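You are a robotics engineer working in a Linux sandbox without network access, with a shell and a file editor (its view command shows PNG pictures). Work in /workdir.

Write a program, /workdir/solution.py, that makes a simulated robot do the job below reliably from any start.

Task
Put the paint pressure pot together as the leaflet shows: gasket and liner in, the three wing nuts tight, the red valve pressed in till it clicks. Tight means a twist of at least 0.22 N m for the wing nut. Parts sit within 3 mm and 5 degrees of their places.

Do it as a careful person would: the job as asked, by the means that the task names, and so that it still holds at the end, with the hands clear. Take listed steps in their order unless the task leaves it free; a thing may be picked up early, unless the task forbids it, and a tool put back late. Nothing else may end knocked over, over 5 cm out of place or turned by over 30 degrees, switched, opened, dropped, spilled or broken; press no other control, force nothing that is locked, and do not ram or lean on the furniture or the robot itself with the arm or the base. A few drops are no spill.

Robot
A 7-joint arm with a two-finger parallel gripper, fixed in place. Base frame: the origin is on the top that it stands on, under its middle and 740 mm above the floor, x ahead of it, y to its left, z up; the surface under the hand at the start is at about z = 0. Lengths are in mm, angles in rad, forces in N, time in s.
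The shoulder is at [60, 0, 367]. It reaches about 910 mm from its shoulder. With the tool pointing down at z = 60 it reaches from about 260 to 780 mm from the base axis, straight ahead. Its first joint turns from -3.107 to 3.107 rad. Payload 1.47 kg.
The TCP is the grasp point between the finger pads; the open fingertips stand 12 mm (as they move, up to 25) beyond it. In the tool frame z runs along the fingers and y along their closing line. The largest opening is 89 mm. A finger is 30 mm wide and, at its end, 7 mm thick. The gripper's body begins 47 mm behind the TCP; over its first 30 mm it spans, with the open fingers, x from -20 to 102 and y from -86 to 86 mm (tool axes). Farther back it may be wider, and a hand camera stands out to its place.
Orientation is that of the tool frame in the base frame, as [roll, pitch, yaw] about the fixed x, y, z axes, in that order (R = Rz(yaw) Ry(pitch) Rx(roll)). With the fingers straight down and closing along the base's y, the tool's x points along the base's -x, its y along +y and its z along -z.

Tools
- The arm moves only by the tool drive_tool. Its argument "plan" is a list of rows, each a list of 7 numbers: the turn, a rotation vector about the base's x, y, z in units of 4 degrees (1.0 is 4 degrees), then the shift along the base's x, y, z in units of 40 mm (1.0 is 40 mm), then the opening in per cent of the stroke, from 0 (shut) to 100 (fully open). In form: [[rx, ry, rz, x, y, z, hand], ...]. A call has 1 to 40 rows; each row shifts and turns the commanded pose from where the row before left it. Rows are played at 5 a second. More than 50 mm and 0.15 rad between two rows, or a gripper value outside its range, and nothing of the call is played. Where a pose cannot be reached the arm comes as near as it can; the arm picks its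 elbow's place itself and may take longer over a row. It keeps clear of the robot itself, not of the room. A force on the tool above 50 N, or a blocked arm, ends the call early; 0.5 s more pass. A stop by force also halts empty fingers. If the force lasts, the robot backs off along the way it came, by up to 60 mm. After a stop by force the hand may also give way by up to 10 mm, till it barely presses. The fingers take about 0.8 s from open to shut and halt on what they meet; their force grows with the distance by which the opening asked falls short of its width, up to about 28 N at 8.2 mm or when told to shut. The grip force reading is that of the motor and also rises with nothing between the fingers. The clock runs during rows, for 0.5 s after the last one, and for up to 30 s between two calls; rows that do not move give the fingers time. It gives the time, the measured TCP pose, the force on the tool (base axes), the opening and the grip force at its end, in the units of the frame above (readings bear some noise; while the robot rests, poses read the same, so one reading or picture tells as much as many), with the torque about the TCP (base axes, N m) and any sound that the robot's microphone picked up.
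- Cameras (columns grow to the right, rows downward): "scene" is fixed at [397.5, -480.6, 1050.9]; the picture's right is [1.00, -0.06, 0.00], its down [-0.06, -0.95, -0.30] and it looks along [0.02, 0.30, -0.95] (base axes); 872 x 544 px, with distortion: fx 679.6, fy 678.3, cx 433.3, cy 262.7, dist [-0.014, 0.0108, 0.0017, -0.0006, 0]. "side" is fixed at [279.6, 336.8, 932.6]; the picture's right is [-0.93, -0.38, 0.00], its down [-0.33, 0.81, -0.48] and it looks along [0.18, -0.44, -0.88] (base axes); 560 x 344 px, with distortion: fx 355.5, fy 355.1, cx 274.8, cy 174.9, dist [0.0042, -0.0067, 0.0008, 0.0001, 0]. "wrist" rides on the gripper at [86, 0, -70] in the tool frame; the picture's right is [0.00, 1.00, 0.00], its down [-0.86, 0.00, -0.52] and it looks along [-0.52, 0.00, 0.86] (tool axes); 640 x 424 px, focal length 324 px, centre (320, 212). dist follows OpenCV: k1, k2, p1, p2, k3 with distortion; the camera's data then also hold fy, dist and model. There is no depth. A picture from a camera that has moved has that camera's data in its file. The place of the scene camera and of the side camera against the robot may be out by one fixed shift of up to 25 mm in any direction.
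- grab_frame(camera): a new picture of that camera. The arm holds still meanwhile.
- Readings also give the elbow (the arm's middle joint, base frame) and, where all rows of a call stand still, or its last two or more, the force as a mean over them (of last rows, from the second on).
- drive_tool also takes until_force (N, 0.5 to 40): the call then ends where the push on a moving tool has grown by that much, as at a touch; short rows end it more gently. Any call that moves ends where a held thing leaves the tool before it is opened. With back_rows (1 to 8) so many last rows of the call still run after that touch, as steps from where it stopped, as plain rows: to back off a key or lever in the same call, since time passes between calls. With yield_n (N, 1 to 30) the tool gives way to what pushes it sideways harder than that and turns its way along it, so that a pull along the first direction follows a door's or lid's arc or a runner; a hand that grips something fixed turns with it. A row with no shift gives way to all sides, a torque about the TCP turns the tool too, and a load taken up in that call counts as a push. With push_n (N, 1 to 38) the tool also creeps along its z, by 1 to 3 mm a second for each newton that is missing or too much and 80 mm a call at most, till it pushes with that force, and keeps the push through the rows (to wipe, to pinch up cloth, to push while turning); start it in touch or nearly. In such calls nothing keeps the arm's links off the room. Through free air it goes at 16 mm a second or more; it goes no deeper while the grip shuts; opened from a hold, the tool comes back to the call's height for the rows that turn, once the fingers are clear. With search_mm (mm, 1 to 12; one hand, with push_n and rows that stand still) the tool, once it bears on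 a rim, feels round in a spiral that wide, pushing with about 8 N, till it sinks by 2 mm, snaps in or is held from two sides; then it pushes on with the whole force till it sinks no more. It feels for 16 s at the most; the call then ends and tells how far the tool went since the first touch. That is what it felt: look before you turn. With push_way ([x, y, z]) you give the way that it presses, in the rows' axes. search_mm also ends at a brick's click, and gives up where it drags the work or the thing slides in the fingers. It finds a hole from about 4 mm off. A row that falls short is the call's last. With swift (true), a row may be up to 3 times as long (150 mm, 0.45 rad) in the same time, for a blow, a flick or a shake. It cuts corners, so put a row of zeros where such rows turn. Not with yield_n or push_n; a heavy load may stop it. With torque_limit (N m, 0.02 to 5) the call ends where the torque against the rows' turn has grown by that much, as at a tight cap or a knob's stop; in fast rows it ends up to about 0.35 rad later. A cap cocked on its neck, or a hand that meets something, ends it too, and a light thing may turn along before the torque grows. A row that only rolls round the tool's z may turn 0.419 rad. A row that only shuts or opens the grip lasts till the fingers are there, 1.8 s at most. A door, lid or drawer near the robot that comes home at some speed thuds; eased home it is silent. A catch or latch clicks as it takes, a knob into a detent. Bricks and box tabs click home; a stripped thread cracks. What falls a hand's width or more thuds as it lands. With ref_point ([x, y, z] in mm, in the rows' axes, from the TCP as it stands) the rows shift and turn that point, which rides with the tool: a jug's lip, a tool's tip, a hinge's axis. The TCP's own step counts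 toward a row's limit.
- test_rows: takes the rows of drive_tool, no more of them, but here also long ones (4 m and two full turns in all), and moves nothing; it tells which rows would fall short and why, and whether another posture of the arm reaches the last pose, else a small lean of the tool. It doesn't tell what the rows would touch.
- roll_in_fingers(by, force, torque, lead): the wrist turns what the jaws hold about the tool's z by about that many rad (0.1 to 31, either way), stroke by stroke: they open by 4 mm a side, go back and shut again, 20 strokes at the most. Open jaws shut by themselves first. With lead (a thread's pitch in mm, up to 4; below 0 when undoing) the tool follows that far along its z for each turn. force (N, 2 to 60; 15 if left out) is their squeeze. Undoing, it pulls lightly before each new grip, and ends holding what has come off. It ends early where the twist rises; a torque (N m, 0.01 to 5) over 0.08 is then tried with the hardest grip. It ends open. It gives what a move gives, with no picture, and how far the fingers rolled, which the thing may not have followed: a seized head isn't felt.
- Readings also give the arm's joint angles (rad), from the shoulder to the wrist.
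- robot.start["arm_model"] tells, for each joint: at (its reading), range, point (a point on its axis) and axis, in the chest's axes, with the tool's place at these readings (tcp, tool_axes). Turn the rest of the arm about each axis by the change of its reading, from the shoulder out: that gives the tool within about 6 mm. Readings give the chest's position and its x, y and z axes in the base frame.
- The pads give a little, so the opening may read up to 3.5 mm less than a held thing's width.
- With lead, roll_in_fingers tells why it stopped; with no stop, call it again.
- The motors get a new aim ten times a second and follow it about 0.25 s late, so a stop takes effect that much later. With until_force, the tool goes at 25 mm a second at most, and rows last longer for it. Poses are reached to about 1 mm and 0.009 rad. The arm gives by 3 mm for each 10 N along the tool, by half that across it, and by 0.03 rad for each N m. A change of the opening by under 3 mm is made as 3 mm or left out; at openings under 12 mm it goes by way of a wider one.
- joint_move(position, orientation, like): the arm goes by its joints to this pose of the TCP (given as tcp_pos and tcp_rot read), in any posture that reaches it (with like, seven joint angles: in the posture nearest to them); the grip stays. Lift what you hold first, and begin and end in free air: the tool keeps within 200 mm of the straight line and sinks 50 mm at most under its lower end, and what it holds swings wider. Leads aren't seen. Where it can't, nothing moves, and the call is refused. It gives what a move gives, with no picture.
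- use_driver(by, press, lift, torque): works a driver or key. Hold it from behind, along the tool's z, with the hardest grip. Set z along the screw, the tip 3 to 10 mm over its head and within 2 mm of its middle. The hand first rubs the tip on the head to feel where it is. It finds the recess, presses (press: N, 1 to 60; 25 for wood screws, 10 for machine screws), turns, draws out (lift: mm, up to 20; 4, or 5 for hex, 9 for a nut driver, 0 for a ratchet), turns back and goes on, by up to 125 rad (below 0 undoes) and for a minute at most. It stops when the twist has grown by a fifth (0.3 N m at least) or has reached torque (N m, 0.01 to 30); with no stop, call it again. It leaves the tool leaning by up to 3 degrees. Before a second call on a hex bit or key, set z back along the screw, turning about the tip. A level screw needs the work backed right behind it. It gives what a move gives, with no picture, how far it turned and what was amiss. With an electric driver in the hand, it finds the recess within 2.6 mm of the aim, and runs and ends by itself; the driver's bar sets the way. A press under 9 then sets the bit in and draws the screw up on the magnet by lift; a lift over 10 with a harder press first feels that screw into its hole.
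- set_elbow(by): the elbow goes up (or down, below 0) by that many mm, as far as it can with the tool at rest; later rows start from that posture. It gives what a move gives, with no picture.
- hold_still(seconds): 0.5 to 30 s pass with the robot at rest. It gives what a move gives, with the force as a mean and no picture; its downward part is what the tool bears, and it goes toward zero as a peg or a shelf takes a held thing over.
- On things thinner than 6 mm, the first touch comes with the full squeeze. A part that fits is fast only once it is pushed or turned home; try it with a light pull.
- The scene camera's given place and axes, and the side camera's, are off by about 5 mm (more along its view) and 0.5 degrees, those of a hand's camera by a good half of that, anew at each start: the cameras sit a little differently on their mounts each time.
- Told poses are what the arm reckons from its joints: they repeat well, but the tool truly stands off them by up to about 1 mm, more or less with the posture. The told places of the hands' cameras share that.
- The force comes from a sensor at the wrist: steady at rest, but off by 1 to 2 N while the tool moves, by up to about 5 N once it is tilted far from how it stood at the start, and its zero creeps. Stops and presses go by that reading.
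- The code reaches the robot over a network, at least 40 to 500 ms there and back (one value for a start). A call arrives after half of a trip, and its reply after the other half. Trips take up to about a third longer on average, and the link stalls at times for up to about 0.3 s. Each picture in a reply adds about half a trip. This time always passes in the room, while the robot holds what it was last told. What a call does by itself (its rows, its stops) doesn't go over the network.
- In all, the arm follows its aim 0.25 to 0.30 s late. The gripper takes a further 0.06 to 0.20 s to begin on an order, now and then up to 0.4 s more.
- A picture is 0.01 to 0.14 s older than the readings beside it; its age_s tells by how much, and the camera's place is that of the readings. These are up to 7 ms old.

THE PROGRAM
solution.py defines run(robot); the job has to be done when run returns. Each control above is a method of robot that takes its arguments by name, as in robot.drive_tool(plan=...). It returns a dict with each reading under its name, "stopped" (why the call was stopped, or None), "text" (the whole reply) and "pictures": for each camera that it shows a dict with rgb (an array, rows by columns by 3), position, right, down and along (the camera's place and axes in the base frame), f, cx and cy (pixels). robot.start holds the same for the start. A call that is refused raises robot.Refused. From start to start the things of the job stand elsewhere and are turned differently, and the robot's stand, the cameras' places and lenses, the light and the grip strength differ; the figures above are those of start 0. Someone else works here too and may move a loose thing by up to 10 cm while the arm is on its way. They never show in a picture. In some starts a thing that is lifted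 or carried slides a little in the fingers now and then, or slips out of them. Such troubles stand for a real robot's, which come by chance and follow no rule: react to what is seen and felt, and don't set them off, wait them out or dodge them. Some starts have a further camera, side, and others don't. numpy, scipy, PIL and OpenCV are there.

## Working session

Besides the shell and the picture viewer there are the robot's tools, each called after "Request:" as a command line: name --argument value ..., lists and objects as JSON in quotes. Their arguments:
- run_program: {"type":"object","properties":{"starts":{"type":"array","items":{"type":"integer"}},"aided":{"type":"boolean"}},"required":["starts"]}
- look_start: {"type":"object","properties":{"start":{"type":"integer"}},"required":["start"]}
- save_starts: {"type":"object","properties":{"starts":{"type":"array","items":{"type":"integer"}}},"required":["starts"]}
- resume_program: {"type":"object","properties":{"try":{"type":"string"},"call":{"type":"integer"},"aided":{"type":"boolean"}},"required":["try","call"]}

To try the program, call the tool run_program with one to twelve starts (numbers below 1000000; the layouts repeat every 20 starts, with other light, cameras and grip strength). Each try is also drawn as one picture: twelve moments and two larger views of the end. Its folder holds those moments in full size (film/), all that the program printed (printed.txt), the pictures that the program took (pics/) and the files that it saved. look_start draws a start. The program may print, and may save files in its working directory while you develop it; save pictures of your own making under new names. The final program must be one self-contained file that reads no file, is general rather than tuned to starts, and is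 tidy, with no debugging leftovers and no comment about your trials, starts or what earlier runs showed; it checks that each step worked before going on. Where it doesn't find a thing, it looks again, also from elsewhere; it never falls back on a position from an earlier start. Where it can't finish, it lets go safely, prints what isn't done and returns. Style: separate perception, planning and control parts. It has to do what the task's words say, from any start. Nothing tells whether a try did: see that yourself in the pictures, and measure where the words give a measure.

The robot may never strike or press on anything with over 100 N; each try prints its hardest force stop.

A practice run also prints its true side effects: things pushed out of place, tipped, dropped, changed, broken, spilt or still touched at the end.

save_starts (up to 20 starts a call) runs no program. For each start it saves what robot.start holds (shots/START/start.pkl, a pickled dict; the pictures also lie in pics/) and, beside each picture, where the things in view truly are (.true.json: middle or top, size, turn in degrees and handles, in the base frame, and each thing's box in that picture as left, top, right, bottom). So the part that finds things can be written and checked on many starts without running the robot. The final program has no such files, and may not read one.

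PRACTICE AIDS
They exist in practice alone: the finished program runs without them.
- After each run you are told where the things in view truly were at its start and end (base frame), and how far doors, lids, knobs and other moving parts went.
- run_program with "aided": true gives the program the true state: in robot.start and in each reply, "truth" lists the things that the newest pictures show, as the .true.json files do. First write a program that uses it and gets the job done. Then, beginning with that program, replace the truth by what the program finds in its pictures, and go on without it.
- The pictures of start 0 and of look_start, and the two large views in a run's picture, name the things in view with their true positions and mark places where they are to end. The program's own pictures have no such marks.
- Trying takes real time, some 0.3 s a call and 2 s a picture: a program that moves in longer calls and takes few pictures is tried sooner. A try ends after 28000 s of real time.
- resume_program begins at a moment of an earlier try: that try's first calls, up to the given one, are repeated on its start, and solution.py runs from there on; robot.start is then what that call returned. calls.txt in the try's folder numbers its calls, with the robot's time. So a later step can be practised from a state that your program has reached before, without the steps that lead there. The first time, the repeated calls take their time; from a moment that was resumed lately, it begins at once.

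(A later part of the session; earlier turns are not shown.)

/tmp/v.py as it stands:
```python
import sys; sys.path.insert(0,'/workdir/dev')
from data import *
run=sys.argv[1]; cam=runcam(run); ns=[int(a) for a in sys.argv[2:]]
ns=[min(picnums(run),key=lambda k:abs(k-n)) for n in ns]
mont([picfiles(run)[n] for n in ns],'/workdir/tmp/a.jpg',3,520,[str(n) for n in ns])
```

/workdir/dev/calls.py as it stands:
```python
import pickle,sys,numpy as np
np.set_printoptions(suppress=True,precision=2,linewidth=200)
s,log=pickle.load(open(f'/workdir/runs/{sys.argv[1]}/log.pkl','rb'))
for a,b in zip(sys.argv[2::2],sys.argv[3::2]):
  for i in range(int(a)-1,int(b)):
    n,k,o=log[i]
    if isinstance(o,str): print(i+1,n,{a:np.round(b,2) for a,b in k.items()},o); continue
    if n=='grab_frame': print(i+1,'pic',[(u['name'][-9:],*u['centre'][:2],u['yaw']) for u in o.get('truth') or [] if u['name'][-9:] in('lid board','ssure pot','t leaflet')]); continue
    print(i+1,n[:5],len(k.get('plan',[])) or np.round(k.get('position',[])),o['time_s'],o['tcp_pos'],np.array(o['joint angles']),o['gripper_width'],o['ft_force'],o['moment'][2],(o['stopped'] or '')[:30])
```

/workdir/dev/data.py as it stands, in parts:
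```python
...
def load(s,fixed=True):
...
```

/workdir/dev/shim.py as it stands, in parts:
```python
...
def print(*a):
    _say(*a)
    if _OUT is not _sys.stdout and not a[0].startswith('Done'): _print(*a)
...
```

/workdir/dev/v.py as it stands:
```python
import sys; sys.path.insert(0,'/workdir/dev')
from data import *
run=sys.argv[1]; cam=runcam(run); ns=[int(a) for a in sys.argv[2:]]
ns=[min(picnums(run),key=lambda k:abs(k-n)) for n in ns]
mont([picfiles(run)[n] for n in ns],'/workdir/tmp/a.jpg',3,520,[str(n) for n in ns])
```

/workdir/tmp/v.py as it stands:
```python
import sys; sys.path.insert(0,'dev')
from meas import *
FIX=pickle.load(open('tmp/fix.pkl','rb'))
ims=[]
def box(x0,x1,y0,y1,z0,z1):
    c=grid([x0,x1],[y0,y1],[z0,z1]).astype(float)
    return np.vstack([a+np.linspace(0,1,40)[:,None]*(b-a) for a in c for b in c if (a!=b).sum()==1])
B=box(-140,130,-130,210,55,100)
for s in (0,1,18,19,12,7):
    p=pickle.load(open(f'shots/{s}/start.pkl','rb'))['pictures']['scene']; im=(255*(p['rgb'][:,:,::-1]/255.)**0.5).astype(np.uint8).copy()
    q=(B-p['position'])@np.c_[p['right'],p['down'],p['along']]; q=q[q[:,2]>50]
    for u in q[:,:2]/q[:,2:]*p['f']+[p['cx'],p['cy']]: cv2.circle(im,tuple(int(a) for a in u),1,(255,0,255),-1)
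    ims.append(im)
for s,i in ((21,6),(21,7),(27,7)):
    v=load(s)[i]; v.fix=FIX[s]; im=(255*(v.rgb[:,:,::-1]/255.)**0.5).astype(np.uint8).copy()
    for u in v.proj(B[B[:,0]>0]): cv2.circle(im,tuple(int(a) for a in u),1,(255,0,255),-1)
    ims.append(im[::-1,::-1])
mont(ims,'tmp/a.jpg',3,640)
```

```bash
cd /workdir; python3 - <<'E'
import pickle
for d,ii in (('028_start106',(447,450)),('028_start103',(433,))):
    s,log=pickle.load(open(f'runs/{d}/log.pkl','rb'))
    for i in ii: print(log[i][2]['stopped'],len(log[i][1]['plan']))
E
python3 dev/calls.py 028_start106 445 452 | cut -c1-140; grep -i -e valve -e went runs/028_start106/printed.txt | cut -c1-200; python3 dev/v.py 028_start106 433 442 444; tail -3 runs/028_start106/calls.txt | cut -c1-200; cat dev/exp_valve.py | tail -25
```

```text
stopped in row 13: the force on the tool changed by as much as was asked; the commanded pose now lies on the row's line, as far along as the tool got 18
stopped in row 16: the force on the tool changed by as much as was asked; the commanded pose now lies on the row's line, as far along as the tool got 18
stopped in row 13: the force on the tool changed by as much as was asked; the commanded pose now lies on the row's line, as far along as the tool got 18
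445 drive 1 999.7 [418.4, -144.6, 246.3] [-0.28 -0.2   0.01  2.53 -0.36  0.77 -0.65] 0.0 [0.7, 0.4, 0.6] -0.04 
446 joint [ 426. -163.  226.] 1001.4 [425.8, -163.4, 225.3] [-0.37 -0.08 -0.05  2.44 -0.    0.78  0.1 ] 0.0 [-0.4, -0.2, -0.3] -0.03 
447 drive 2 1002.6 [425.7, -163.7, 204.8] [-0.37 -0.03 -0.05  2.46  0.    0.71  0.1 ] 0.0 [0.1, 0.2, 0.4] -0.01 
448 drive 18 1006.0 [427.4, -164.1, 202.1] [-0.37 -0.02 -0.05  2.46  0.    0.7   0.1 ] 0.0 [0.3, -0.1, 1.3] -0.01 stopped in row 13: the for
449 drive 2 1007.0 [424.4, -163.1, 225.5] [-0.37 -0.08 -0.05  2.45 -0.01  0.77  0.1 ] 0.0 [0.0, 0.5, -0.2] -0.02 
450 drive 2 1008.1 [424.1, -163.0, 204.4] [-0.37 -0.04 -0.05  2.47 -0.    0.71  0.1 ] 0.0 [0.2, 0.2, 0.1] 0.0 
451 drive 18 1011.9 [425.9, -163.8, 202.1] [-0.36 -0.02 -0.06  2.47  0.    0.7   0.1 ] 0.0 [0.3, 0.1, 1.4] -0.01 stopped in row 16: the forc
452 drive 2 1012.9 [424.1, -162.4, 226.0] [-0.36 -0.08 -0.06  2.45 -0.01  0.78  0.11] 0.0 [0.2, 0.0, 0.4] 0.0 
Stopped, as the valve does not click. Not done: the valve.
453 1014.2 s drive_tool
454 1015.5 s drive_tool
455 1018.5 s joint_move

def _exp_insert(self, transfer):
    d, load, pot = self.driver, self.load, self.bench.pot
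    part, goal = load.part, inverse(pot.pose) @ transfer.goal
    self.bring_over(shifted(goal, EZ * part.stages[0]))
    k = 0
    for r in (0, 0.8, 0.8, 1.5, 1.5, 2.2):
        for radius, depth in ((1.0, 1.5), (1.7, 1.5), (1.0, 2.7), (1.7, 2.7)):
            k += 1
            tool = self.line_up(goal, part.stages[0], part.keyed); aside = r * heading(2.4 * k); hs = []
            d.move(shifted(d.aim, aside))
            for _ in range(3):
                d.move(shifted(tool, aside - 3 * EZ), step=3, until_force=TOUCH); hs.append(d.tool[2, 3] - tool[2, 3])
                if hs[-1] < 3: break
                d.stir(shifted(tool, aside + EZ * (hs[-1] - depth)), radius); hs.append(d.reading['ft_force'][2])
            _say('EXP', r, radius, depth, np.array(hs), d.sounds)
            d.move(shifted(tool, EZ * part.stages[0])); self.check_load()
    raise GaveUp('end')
def _run(robot):
    job = Job(robot); job.survey()
    for p in (GASKET_PART, LID_PART): job.fit(p)
    Job.insert = _exp_insert
    with contextlib.suppress(GaveUp): job.fit(VALVE_PART)
```

View /workdir/tmp/a.jpg

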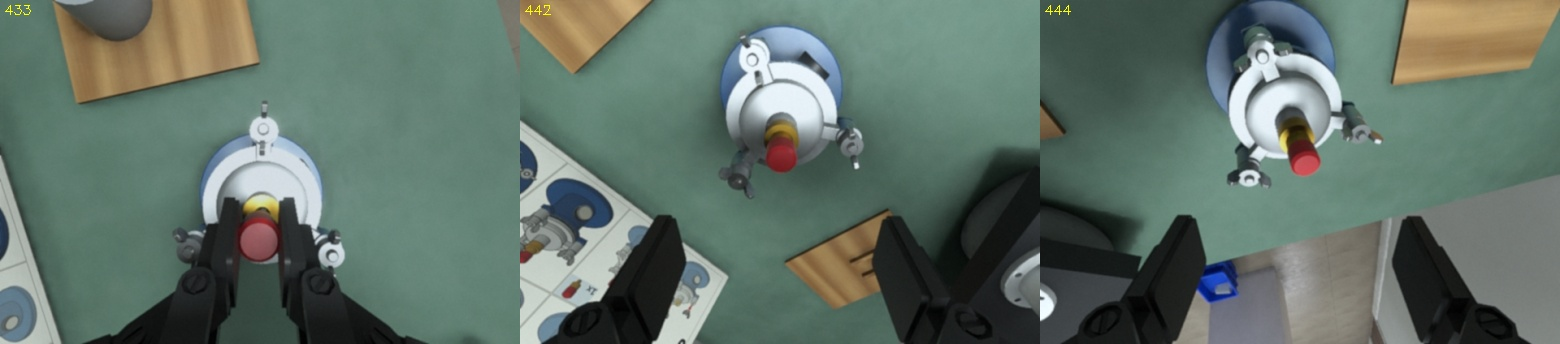

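```bash
cd /workdir && wc -l src/*.py && cat src/50_job.py
```

```text
   117 src/00_head.py
   264 src/10_shapes.py
    34 src/15_hand.py
   376 src/20_see.py
   162 src/25_bench.py
   461 src/30_plan.py
   118 src/40_control.py
   429 src/50_job.py
  1961 total


# ======================================================================================
# The job
# ======================================================================================

SURVEYS = ((480, 450, range(-80, 81, 20)), (560, 400, range(70, -71, -20)), (330, 400, range(-75, 76, 30)))
ATTEMPTS = 14
FIRM, TIGHT = 0.25, 0.34
STROKE_END, NUT_OPENING = np.pi / 2, 46.0


class GaveUp(Exception):
    """The job cannot go on."""


@dataclass
class Load:
    """A part in the fingers: its pose in the tool frame, and the opening at which it is held."""
    part: Part
    thing: Thing
    handle: Handle
    held: np.ndarray
    width: float


class Job:
    def __init__(self, robot):
        self.driver, self.arm, self.bench = Driver(robot), Arm(robot.start), Bench()
        self.load, self.shunned = None, []

    # ---- getting about and looking ----

    def planner(self, *left_out):
        things = self.bench.things(self.load and self.load.thing, *left_out)
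        return Planner(self.arm, self.bench.mat, things, self.shunned)

    def balls(self):
        """Balls that stand for the hand and its load."""
        if not self.load:
            return hand_balls(self.driver.opening)
        hull = apply(self.load.held, self.load.thing.model.hull)
        return np.vstack([hand_balls(self.load.handle.width), np.c_[hull, np.full(len(hull), 2)]])

    def check_load(self):
        """Keeps track of the part in the fingers, and notices when it has left them."""
        load, width = self.load, self.driver.width
        if not load:
            return
        if load.handle is NUT_TIPS and NUT_HUB.fits(width):  # the wings have swung out from between the pads
            view, load.handle, load.width = self.driver.look(), NUT_HUB, width
            load.held = best_of(see_in_hand(view, NUT, load.held @ spin(a * DEG)) for a in range(30, 151, 15)).pose
        load.thing.pose = self.driver.tool @ load.held
        if width < (load.width + 2 * load.handle.squeeze) / 3:
            self.load = None
            self.bench.let_fall(load.thing)
            raise Setback(f"the {load.thing.model.name} slipped out of the fingers")

    def travel(self, target):
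        driver = self.driver
        for rise in (0, 70, 140):
            legs = self.planner().route(driver.joints, target, self.balls(), rise)
            all(driver.swing_along(*leg) for leg in legs)
            self.check_load()
            if driver.is_at(target, 6):
                return
            if not legs:
                break
        raise Setback("the arm finds no clear way")

    def look_from(self, tools, count=None):
        """Views from these tool poses, or from the first so many of them that the arm gets to."""
        views, load = [], self.load
        for tool in itertools.islice(tools, count and count + 4):
            try:
                self.travel(tool)
                if not load:
                    self.driver.grip(STROKE)
                views.append(self.driver.look())
            except Setback:
                if self.load is not load:
                    raise
            if len(views) == count:
                break
        return views

    def inspect(self, thing, count, earlier=()):
        """Close views of a thing, from other sides than the earlier ones."""
        eyes, balls = [view.eye for view in earlier], self.balls() if self.load else hand_balls(STROKE)
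        return self.look_from(self.planner(thing).viewpoints(thing, eyes, self.driver.joints, balls), count)

    def survey(self):
        """Finds the pot, the fixtures and the parts, and learns the camera's error on the pot."""
        bench, views = self.bench, []
        for arc in SURVEYS:
            views += self.look_from(self.planner().overview(*arc))
            self.driver.camera.learn_mat(views)
            bench.map_mat(views)
            bench.fixtures[1:] = []
            bench.fixtures += bench.seek(LEAFLET, views)[:1]
            bench.pot = next((fit for fit in bench.seek(POT, views) if fit.support > FAINT), None)
            if bench.pot:
                break
        else:
            raise GaveUp("the pot is nowhere to be seen")
        bench.calibrate(views)
        bench.calibrate(views + self.inspect(bench.pot, 4))
        for model in (GASKET, LINER, LID):
            bench.note_loose(model, views)
        for model in (LID_BOARD, GASKET_BOARD):
            bench.fixtures += bench.seek(model, views)[:1]
        bench.note_loose(VALVE, views)
        bench.note_loose(NUT, views, len(STUDS))

    def searches(self, model):
        """Looks for a part from ever new places, pausing after each."""
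        yield
        for board in self.bench.fixtures[2:]:
            self.bench.note_loose(model, self.inspect(board, 3))
            yield
        for arc in SURVEYS:
            self.bench.note_loose(model, self.look_from(self.planner().overview(*arc)))
            yield
            self.bench.note_at_pot(model, self.inspect(self.bench.pot, 3))
            yield

    def locate(self, model):
        """A loose part of this kind, placed exactly by close views; the bench is searched anew if need be."""
        for _ in self.searches(model):
            for thing in [thing for thing in self.bench.loose if thing.model is model]:
                if thing in self.bench.loose and self.examine(thing):
                    return thing
                self.bench.forget(thing)
        raise GaveUp(f"no {model.name} is to be seen")

    def examine(self, thing):
        """Places a thing by close views, more of them if it has strayed or is tilted; False if it is not there."""
        views = []
        for _ in range(3):
            expected = thing.middle
            views = views[-2:] + self.inspect(thing, 2, views)
            if norm(expected - self.bench.pot.middle) < POT.radius:
                self.bench.place_pot(views, search=True)
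            self.bench.place(thing, views)
            plain = thing.support > SURE and tilt(thing.pose) < 2 * DEG
            if thing.support < POSSIBLE or ((plain or len(views) > 2) and norm(thing.middle - expected) < 35):
                break
        return thing.support > LIKELY

    # ---- taking and putting ----

    def take(self, part, thing, transfer):
        driver, handle, tool = self.driver, transfer.handle, thing.pose @ transfer.grasp
        doubted = any(norm((tool - other)[:3, 3]) < 30 for other in self.shunned)
        self.shunned.append(tool)
        driver.grip(handle.wide)
        self.travel(backed(tool, STAND_OFF))
        if not doubted and not self.bench.still_there(thing, driver.look()):
            raise Setback(f"the {thing.model.name} has moved")
        if not driver.approach(tool):
            raise Setback(f"the fingers did not get round the {thing.model.name}")
        held = inverse(driver.tool) @ thing.pose
        held[1, 3] = inverse(transfer.grasp)[1, 3]
        driver.grip(handle.squeeze)
        if not handle.fits(driver.width):
            raise Setback(f"the fingers missed the {thing.model.name}")
        self.load = Load(part, thing, handle, held, driver.width)
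        if not self.lift(transfer.lift):
            raise Setback(f"the {thing.model.name} is caught on something")

    def lift(self, shift):
        """Lifts the load by that shift; if something holds it back, it is put back and let go, and this gives False."""
        driver, start = self.driver, self.driver.tool
        free = driver.move(shifted(start, shift), until_force=TUG)
        self.check_load()
        if not free:
            driver.approach(start)
            self.check_load()
            self.release()
        return free

    def line_up(self, goal, height, keyed):
        """Holds the load that far above a goal in the pot's frame, by sight; gives the tool's pose for the goal."""
        driver, load, pot = self.driver, self.load, self.bench.pot
        for _ in range(3):
            view = driver.look()
            load.held = see_in_hand(view, load.thing.model, load.held).pose
            self.check_load()
            self.bench.place_pot([view])
            tool = aligned(pot.pose @ goal, load.thing.pose, keyed) @ inverse(load.held)
            near = driver.is_at(shifted(tool, EZ * height), 4)
            free = driver.move(shifted(tool, EZ * height), until_force=TOUCH)
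            self.check_load()
            if near or not free:
                break
        return tool

    def bring_over(self, goal):
        """Carries the load to a goal in the pot's frame, and makes sure that the pot is still there."""
        bench, load = self.bench, self.load
        self.travel(bench.pot.pose @ goal @ inverse(load.held))
        if not bench.place_pot([self.driver.look()]):
            if not any(bench.place_pot(self.inspect(bench.pot, count), search=True) for count in (2, 4)):
                raise Setback("the pot is not where it was")
            self.travel(bench.pot.pose @ goal @ inverse(load.held))

    def lower(self, tool, drop):
        """Lowers the load until it touches, stirring lightly if it catches; False if it stays over `drop` short."""
        driver = self.driver
        for radius in (0, 1.7, 1.7, 2.6, 1.2):
            if radius:
                driver.stir(shifted(tool, EZ * (driver.tool[2, 3] - tool[2, 3] - 2.5)), radius)
            driver.move(shifted(tool, -3 * EZ), step=3, until_force=TOUCH)
            self.check_load()
            if driver.tool[2, 3] - tool[2, 3] < drop + 3 * (radius > 0):
                return True
        return False

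    def release(self):
        load, self.load = self.load, None
        self.driver.grip(load.handle.loose)
        self.driver.move(backed(self.driver.tool, STAND_OFF))

    def insert(self, transfer):
        load, pot = self.load, self.bench.pot
        part, goal = load.part, inverse(pot.pose) @ transfer.goal
        for _ in range(2):
            self.bring_over(shifted(goal, EZ * part.stages[0]))
            tool = self.line_up(goal, part.stages[0], part.keyed)
            for height in part.stages[1:]:
                self.driver.move(shifted(tool, EZ * height), until_force=TOUCH)
                tool = self.line_up(goal, height, part.keyed)
            if self.lower(tool, part.drop):
                self.release()
            else:
                self.lift(EZ * (tool[2, 3] + part.stages[0] - self.driver.tool[2, 3]).clip(10))
            if not self.load:
                load.thing.pose = aligned(pot.pose @ goal, load.thing.pose, part.keyed)
                return
        if part.model is NUT:  # one that was lost may have landed on this stud
            self.bench.loose.insert(0, Thing(NUT, pot.pose @ goal, FAINT))
        raise Setback(f"the {part.model.name} does not go in")

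    def set_down(self, goal):
        load = self.load
        self.travel(shifted(goal, EZ * STAND_OFF) @ inverse(load.held))
        load.held = see_in_hand(self.driver.look(), load.thing.model, load.held).pose
        self.driver.move(shifted(goal, EZ * STAND_OFF) @ inverse(load.held))
        self.driver.move(shifted(goal, -EZ * 10) @ inverse(load.held), step=4, until_force=TOUCH)
        self.check_load()
        self.release()

    def nudge(self, thing, tool, shift):
        """Slides a part out into the open with the shut fingers."""
        driver = self.driver
        self.shunned.append(tool)
        driver.grip(0)
        self.travel(backed(tool, STAND_OFF))
        if not driver.approach(tool):
            raise Setback(f"the fingers did not get behind the {thing.model.name}")
        driver.move(shifted(tool, shift), until_force=TOUCH)
        thing.pose = shifted(thing.pose, (driver.tool - tool)[:3, 3])
        driver.move(backed(driver.tool, STAND_OFF))

    def recover(self):
        """After a setback: puts down whatever is in the fingers, and draws the hand back."""
        load = self.load
        if load:
            with contextlib.suppress(Setback):
                self.set_down(self.planner().rest_for(load.part, load.thing, load.handle, load.held))
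        if self.load:
            self.driver.move(shifted(self.driver.tool, -EZ * self.load.thing.hull[:, 2].min()), until_force=TOUCH)
            self.load.thing.pose = self.driver.tool @ self.load.held
            self.release()
        self.driver.grip(min(STROKE, max(self.driver.opening, round(self.driver.width) + 9)))
        self.driver.move(backed(self.driver.tool, STAND_OFF))

    def persist(self, attempt, *arguments):
        """Repeats an attempt, drawing back after each setback, until it gives a result."""
        for _ in range(ATTEMPTS):
            try:
                if result := attempt(*arguments):
                    return result
            except Setback as setback:
                print(f"Trying again: {setback}.")
                self.recover()
        raise GaveUp(f"{ATTEMPTS} attempts did not do it")

    def bring_on(self, part, place):
        """Looks at a part, and gives it if it sits in its seat; else takes it there, or to where it is handier."""
        thing = self.locate(part.model)
        seat = self.bench.pot.pose @ shifted(place, EZ * part.seat)
        if part.sits(thing, seat):
            return thing
        planner = self.planner(thing)
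        if transfer := planner.to_seat(part, thing, seat):
            self.take(part, thing, transfer)
            self.insert(transfer)
        elif transfer := planner.to_mat(part, thing):
            self.take(part, thing, transfer)
            self.set_down(transfer.goal)
        elif push := planner.push(thing):
            self.nudge(thing, *push)
        else:
            self.bench.put_last(thing)
            raise Setback(f"the {part.model.name} lies where the hand cannot get at it")
        return None

    def fit(self, part, place=pose()):
        """Brings a part to its seat over a place on the pot, and sees that it sits there."""
        self.shunned = []
        thing = self.persist(self.bring_on, part, place)
        self.bench.forget(thing)
        self.bench.fitted.append(thing)
        return thing

    # ---- the wing nuts ----

    def check_nut(self, nut):
        before = nut.pose
        if not self.examine(nut) or abs(norm((nut.pose - self.bench.pot.pose)[:2, 3]) - STUD_CIRCLE) > 3:
            nut.pose = before
            raise Setback("a wing nut is not to be seen on its stud")

    def reach_nut(self, nut):
        """Brings the open fingers down round a nut's hub, with room to turn it clockwise."""
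        tool = self.planner().over_nut(nut)
        self.driver.grip(NUT_OPENING)
        self.travel(backed(tool, STAND_OFF))
        if not self.driver.approach(tool):
            raise Setback("the fingers did not get round the wing nut")
        return tool

    def leave_nut(self, nut):
        nut.pose = aligned(nut.pose, self.driver.tool @ pose(rotation=DOWN), 0)
        self.driver.grip(NUT_OPENING)
        self.driver.move(backed(self.driver.tool, STAND_OFF))

    def run_down(self, nut, lid):
        """Looks at a nut, and tells whether it is just clear of the lid's lug; if not, spins it down to there."""
        self.check_nut(nut)
        driver, slack = self.driver, (inverse(lid.pose) @ nut.pose)[2, 3] - LUG_HEIGHT
        if slack < 1.6:
            return True
        self.reach_nut(nut)
        angle, free = 2 * np.pi * (slack - 0.6) / PITCH, True
        while free and angle > 0.5:
            stroke = min(angle, STROKE_END - driver.joints[6])
            sink, angle = PITCH * stroke / (2 * np.pi), angle - stroke
            free = driver.ratchet(stroke, np.pi * (angle > 0.5), sink, TIGHT)
            nut.pose = shifted(nut.pose, -EZ * sink)
        self.leave_nut(nut)
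        return False

    def feels_tight(self, zero):
        """Turns on in small steps until the resting hand feels the twist of a tight nut."""
        before = FIRM
        for _ in range(20):
            self.driver.roll(0.035)
            twist = self.driver.twist - zero
            if (before + twist) / 2 > TIGHT:
                return True
            before = twist
        return False

    def tighten(self, nut, rate):
        self.check_nut(nut)
        driver, centre = self.driver, self.reach_nut(nut)
        for _ in range(10):
            zero = driver.twist
            driver.grip(0)
            free = driver.roll(STROKE_END + 0.3 - driver.joints[6], rate, torque_limit=FIRM)
            if not free and self.feels_tight(zero):
                self.leave_nut(nut)
                return True
            driver.grip(NUT_OPENING)
            driver.roll(-np.pi * (driver.joints[6] > 0.7) - 0.3 * (not free))
            driver.move(aligned(centre, driver.aim, 0))
        raise GaveUp("a wing nut does not get tight")

    def fit_nuts(self):
        """Runs all three nuts down, then goes round them twice, as each takes some load off the others."""
        lid, nuts = self.bench.fitted[-1], []
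        for stud in STUDS:
            nuts.append(self.fit(NUT_PART, stud))
            self.persist(self.run_down, nuts[-1], lid)
        for rate, nut in itertools.product((0.07, 0.04), nuts):
            self.persist(self.tighten, nut, rate)

    # ---- the valve ----

    def press(self, valve):
        """Presses the valve with the shut fingertips until it has clicked."""
        driver, tool = self.driver, self.planner().on_valve(valve)
        driver.grip(0)
        self.travel(backed(tool, 25))
        for force in (28, 36):
            driver.move(backed(tool, 4))
            driver.move(backed(tool, -22), step=1.5, until_force=force)
            driver.move(backed(tool, 25))
            if any("snap" in sound or "click" in sound for sound in driver.sounds):
                return True
        raise GaveUp("the valve does not click")

    def fit_valve(self):
        self.driver.sounds.clear()
        self.persist(self.press, self.fit(VALVE_PART))

    def withdraw(self):
        with contextlib.suppress(Setback):
            self.recover()
            self.travel(next(self.planner().overview(450, 430, [self.driver.joints[0] / DEG])))


def run(robot):
    job = Job(robot)
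    steps = [("finding the parts", job.survey),
             ("the gasket", lambda: job.fit(GASKET_PART)),
             ("the liner", lambda: job.fit(LINER_PART)),
             ("the lid", lambda: job.fit(LID_PART)),
             ("the wing nuts", job.fit_nuts),
             ("the valve", job.fit_valve)]
    try:
        while steps:
            steps[0][1]()
            print(f"Done: {steps.pop(0)[0]}.")
    except (GaveUp, Setback) as reason:
        print(f"Stopped, as {reason}. Not done: {', '.join(name for name, _ in steps)}.")
    job.withdraw()
```

```bash
cd /workdir && cat src/40_control.py && cat dev/shim.py && cat dev/exp_valve.py
```

```text
# ======================================================================================
# Control
# ======================================================================================

ROW_SHIFT, ROW_TURN, ROW_ROLL, MOST_ROWS = 40.0, 4 * DEG, 0.4, 40
TOUCH, TUG, STILL = 3.5, 7.0, np.zeros(3)


class Setback(Exception):
    """A step went wrong in a way that another attempt may mend."""


class Driver:
    """Moves the arm and the fingers, and reads the sensors; `aim` and `opening` are what was last asked for."""

    def __init__(self, robot):
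        self.robot, self.reading, self.camera = robot, robot.start, Camera()
        self.aim, self.opening, self.sounds = self.tool, STROKE, []

    @property
    def tool(self):
        return pose(self.reading["tcp_pos"], Rotation.from_euler("xyz", self.reading["tcp_rot"]).as_matrix())

    @property
    def joints(self):
        return np.array(self.reading["joint angles"])

    @property
    def width(self):
        return self.reading["gripper_width"]

    @property
    def twist(self):
        return self.reading["moment"][2]

    def _call(self, control, aim, **arguments):
        """Runs one of the robot's controls, which is to end at that aim; True if it was not stopped on the way."""
        try:
            self.reading = getattr(self.robot, control)(**arguments)
        except self.robot.Refused as refusal:
            raise Setback(f"the robot refused a move ({refusal})") from refusal
        if self.reading.get("heard"):
            self.sounds.append(str(self.reading["heard"]))
        self.aim = aim if not self.reading["stopped"] and self.is_at(aim, 4) else self.tool
        return not self.reading["stopped"]

    def is_at(self, target, tolerance):
        distance, angle = gap(self.tool, target)
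        return distance < tolerance and angle < 4 * DEG

    def _rows(self, opening, turn=STILL, shift=STILL, count=1):
        return [np.r_[turn / count / ROW_TURN, shift / count / ROW_SHIFT, 100 * opening / STROKE].tolist()] * count

    def _straight(self, start, end, step):
        turn, shift = rotvec(end[:3, :3] @ start[:3, :3].T), (end - start)[:3, 3]
        return self._rows(self.opening, turn, shift, int(max(norm(shift) / step, norm(turn) / 0.12)) + 1)

    def _rolling(self, opening, angle, rate):
        """Rows that turn the hand about its own axis; above 0 is clockwise for a tool that points down."""
        return self._rows(opening, self.aim[:3, 2] * angle, count=int(abs(angle) / rate) + 1)

    def _drive(self, rows, **options):
        for first in range(0, len(rows), MOST_ROWS):
            aim, plan = self.aim, rows[first:first + MOST_ROWS]
            for row in np.array(plan):
                aim = pose(aim[:3, 3] + ROW_SHIFT * row[3:6], rot(ROW_TURN * row[:3]) @ aim[:3, :3])
            if not self._call("drive_tool", aim, plan=plan, **options):
                return False
        return True

    def look(self):
        picture = self.robot.grab_frame(camera="wrist")["pictures"]["wrist"]
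        return View(picture, self.camera, self.tool, self.width)

    def grip(self, opening):
        if opening != self.opening:
            self.opening = opening
            self._drive(self._rows(opening))

    def swing_along(self, path, joints):
        """Goes to the last of some poses by the joints or, if the robot declines that, through each of them."""
        try:
            return self._call("joint_move", path[-1], position=path[-1, :3, 3].tolist(), like=joints.tolist(),
                              orientation=Rotation.from_matrix(path[-1, :3, :3]).as_euler("xyz").tolist())
        except Setback:
            return self.follow(path)

    def move(self, target, step=20.0, **options):
        """Goes straight to a pose; False if a force stopped the tool or a load left it."""
        return self._drive(self._straight(self.aim, target, step), **options)

    def approach(self, target):
        """Goes to a pose by feel; False if the hand meets something on the way."""
        for _ in range(2):
            self.move(target, until_force=TOUCH)
            if self.is_at(target, 2.5):
                return True
        return False

    def follow(self, path):
        return self._drive([row for a, b in zip([self.aim, *path], path) for row in self._straight(a, b, 30)])

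    def stir(self, centre, radius):
        """Takes the tool round a small level circle and back to its centre."""
        self.follow([*(shifted(centre, radius * heading(angle * DEG)) for angle in range(0, 400, 36)), centre])

    def roll(self, angle, rate=ROW_ROLL, **options):
        return self._drive(self._rolling(self.opening, angle, rate), **options)

    def ratchet(self, forth, back, sink, torque):
        """Shuts, rolls forth, opens, sinks and rolls back; False, with the grip shut, if that torque stopped it."""
        rows = self._rows(0) + self._rolling(0, forth, ROW_ROLL) + self._rows(0) + self._rows(self.opening)
        rows += self._rows(self.opening, shift=-EZ * sink) + self._rolling(self.opening, -back, ROW_ROLL)
        free = self._drive(rows, torque_limit=torque)
        self.opening *= free
        return free


# ---------------- development shim: logging, recording ----------------
import pickle as _pk, time as _tm, traceback as _tb, sys as _sys
np.set_printoptions(suppress=True, precision=1, linewidth=200)
_NAMES={'pressure pot':(POT,(0,0,68)),'black gasket':(GASKET,(0,0,2.6)),'cup':(LINER,(0,0,45.7)),'pot lid':(LID,(0,10,-8)),'nut':(NUT,(0,0,11.6)),'valve':(VALVE,(0,0,20)),'lid board':(LID_BOARD,(0,0,39)),'gasket board':(GASKET_BOARD,(0,0,8.7)),'leaflet':(LEAFLET,(0,0,133))}
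class _Rec:
    def __init__(s, robot):
        s.r, s.start, s.Refused, s.log, s.truth, s.t, s.cpu = robot, robot.start, robot.Refused, [], [], 0, _tm.process_time()
    def __getattr__(s, name):
        def call(**k):
            w = _tm.time()
            try: o = getattr(s.r, name)(**k)
            except s.Refused as e:
                s.log.append((name, k, str(e))); _say('REFUSED', name, e); raise
            s.log.append((name, k, {**o, 'wall': _tm.time() - w, 'pictures': {c: {a: b for a, b in p.items() if a != 'rgb'} for c, p in (o.get('pictures') or {}).items()}}))
            s.t = o.get('time_s', s.t)
            if name == 'grab_frame': s.truth = o.get('truth') or []
            else:
                ex = [l[:170] for l in o['text'].split('\n') if l.split(':')[0] not in ('time_s','tcp_pos','tcp_rot','ft_force','moment','gripper_width','grip_force','joint angles','elbow','chest position','chest axes','mean force','truth') and not l.startswith('joints allow') and 'as much as was asked' not in l and 'stops so far' not in l and 'torque grew' not in l and l.strip()]
                if ex: _say('  !', name, ex)
            return o
        return call
_R = None
_T0 = _tm.time()
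_OUT = _sys.stdout
_print = print
def _say(*a): _print('[%d %.0fs c%.0f w%.0f]' % (len(_R.log), _R.t, _tm.process_time() - _R.cpu, _tm.time() - _T0), *a, flush=True, file=_OUT)
def print(*a):
    _say(*a)
    if _OUT is not _sys.stdout and not a[0].startswith('Done'): _print(*a)
def _desc(t, P=None):
    P = t.pose if P is None else P; s = '%s %s T%.1f Y%.0f s%.2f' % (t.model.name, P[:3, 3], tilt(P) / DEG, np.arctan2(P[1, 0], P[0, 0]) / DEG, t.support)
    c = [(apply(P @ spin(k * 2 * np.pi / 3 * (m is LID)), off) - u['centre'], u) for u in _R.truth for n, (m, off) in _NAMES.items() if m is t.model and u['name'].endswith(n) for k in range(3)]
    if c: e, u = min(c, key=lambda c: norm(c[0])); s += ' | err %s T%s Y%s' % (e, u['tilt'], u['yaw'])
    return s
def _wrap(owner, name, after):
    f = getattr(owner, name) if not isinstance(owner, dict) else owner[name]
    def g(*a, **k):
        r = f(*a, **k); m = after(r, *a, **k)
        if m: _say(name, m)
        return r
    owner.__setitem__(name, g) if isinstance(owner, dict) else setattr(owner, name, g)
def _tr(r, p, part, t, *a): return 'NONE' if r is None else 'w%.0f cost %.2f lean %.0f/%.0f tipz %.1f lift %s goal %s' % (r.handle.width, r.cost, lean_of(t.pose @ r.grasp) / DEG, lean_of(r.goal @ r.grasp) / DEG, apply(r.grasp, EZ * fingertip(r.handle.width))[2], r.lift, r.goal[:3, 3])
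_wrap(Job, 'survey', lambda r, j: 'cam %s %s\n   ' % (j.driver.camera.error[:3, 3], rotvec(j.driver.camera.error[:3, :3]) / DEG) + '\n   '.join(_desc(t).split('|')[0] for t in j.bench.fixtures[1:] + [j.bench.pot] + j.bench.loose))
_wrap(Bench, 'place', lambda r, b, t, v: '%dv ' % len(v) + _desc(t))
_wrap(Bench, 'place_pot', lambda r, b, v, **k: (not r or _VERBOSE) and '%s %dv ' % (r, len(v)) + _desc(b.pot))
_wrap(Bench, 'still_there', lambda r, *a: not r and 'NO')
_wrap(Planner, 'to_seat', _tr); _wrap(Planner, 'to_mat', _tr)
_wrap(globals(), 'see_in_hand', lambda r, v, m, h: 'd %s r %s w%.1f ' % (r.middle - apply(h, m.middle), rotvec(r.pose[:3, :3] @ h[:3, :3].T) / DEG, v.opening) + _desc(r, v.tool @ r.pose))
_wrap(Job, 'take', lambda r, j, *a: 'w %.1f f %.1f' % (j.driver.width, j.driver.reading['grip_force']))
_wrap(Driver, 'move', lambda r, d, t, step=20, **k: (not r or gap(d.tool, t)[0] > 2) and '%s left %s F %s' % (r, (d.tool - t)[:3, 3], d.reading['ft_force']))
_tw = []
_wrap(Driver, 'roll', lambda r, d, *a, **k: _tw.append('%.2f%s%.2f' % (d.joints[6], ':' if r else '!', d.twist)))
def _tight(r, j, *a): m = ' '.join(_tw); _tw.clear(); return m
_wrap(Job, 'tighten', _tight)
_wrap(Job, 'reach_nut', lambda r, j, n: _tw.append('(%.2f:%.2f)' % (j.driver.joints[6], j.driver.twist)))
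_VERBOSE = True
_run = run
def run(robot):
    global _R, _OUT
    if type(robot).__name__ != 'Replay': _OUT = open('trace.txt', 'w')
    _R = _Rec(robot)
    try: _run(_R)
    except Exception: print(_tb.format_exc())
    _say('end')
    if type(robot).__name__ != 'Replay': _pk.dump(({k: v for k, v in robot.start.items() if k != 'pictures'}, _R.log), open('log.pkl', 'wb'))

def _exp_insert(self, transfer):
    d, load, pot = self.driver, self.load, self.bench.pot
    part, goal = load.part, inverse(pot.pose) @ transfer.goal
    self.bring_over(shifted(goal, EZ * part.stages[0]))
    k = 0
    for r in (0, 0.8, 0.8, 1.5, 1.5, 2.2):
        for radius, depth in ((1.0, 1.5), (1.7, 1.5), (1.0, 2.7), (1.7, 2.7)):
            k += 1
            tool = self.line_up(goal, part.stages[0], part.keyed); aside = r * heading(2.4 * k); hs = []
            d.move(shifted(d.aim, aside))
            for _ in range(3):
                d.move(shifted(tool, aside - 3 * EZ), step=3, until_force=TOUCH); hs.append(d.tool[2, 3] - tool[2, 3])
                if hs[-1] < 3: break
                d.stir(shifted(tool, aside + EZ * (hs[-1] - depth)), radius); hs.append(d.reading['ft_force'][2])
            _say('EXP', r, radius, depth, np.array(hs), d.sounds)
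            d.move(shifted(tool, EZ * part.stages[0])); self.check_load()
    raise GaveUp('end')
def _run(robot):
    job = Job(robot); job.survey()
    for p in (GASKET_PART, LID_PART): job.fit(p)
    Job.insert = _exp_insert
    with contextlib.suppress(GaveUp): job.fit(VALVE_PART)
```

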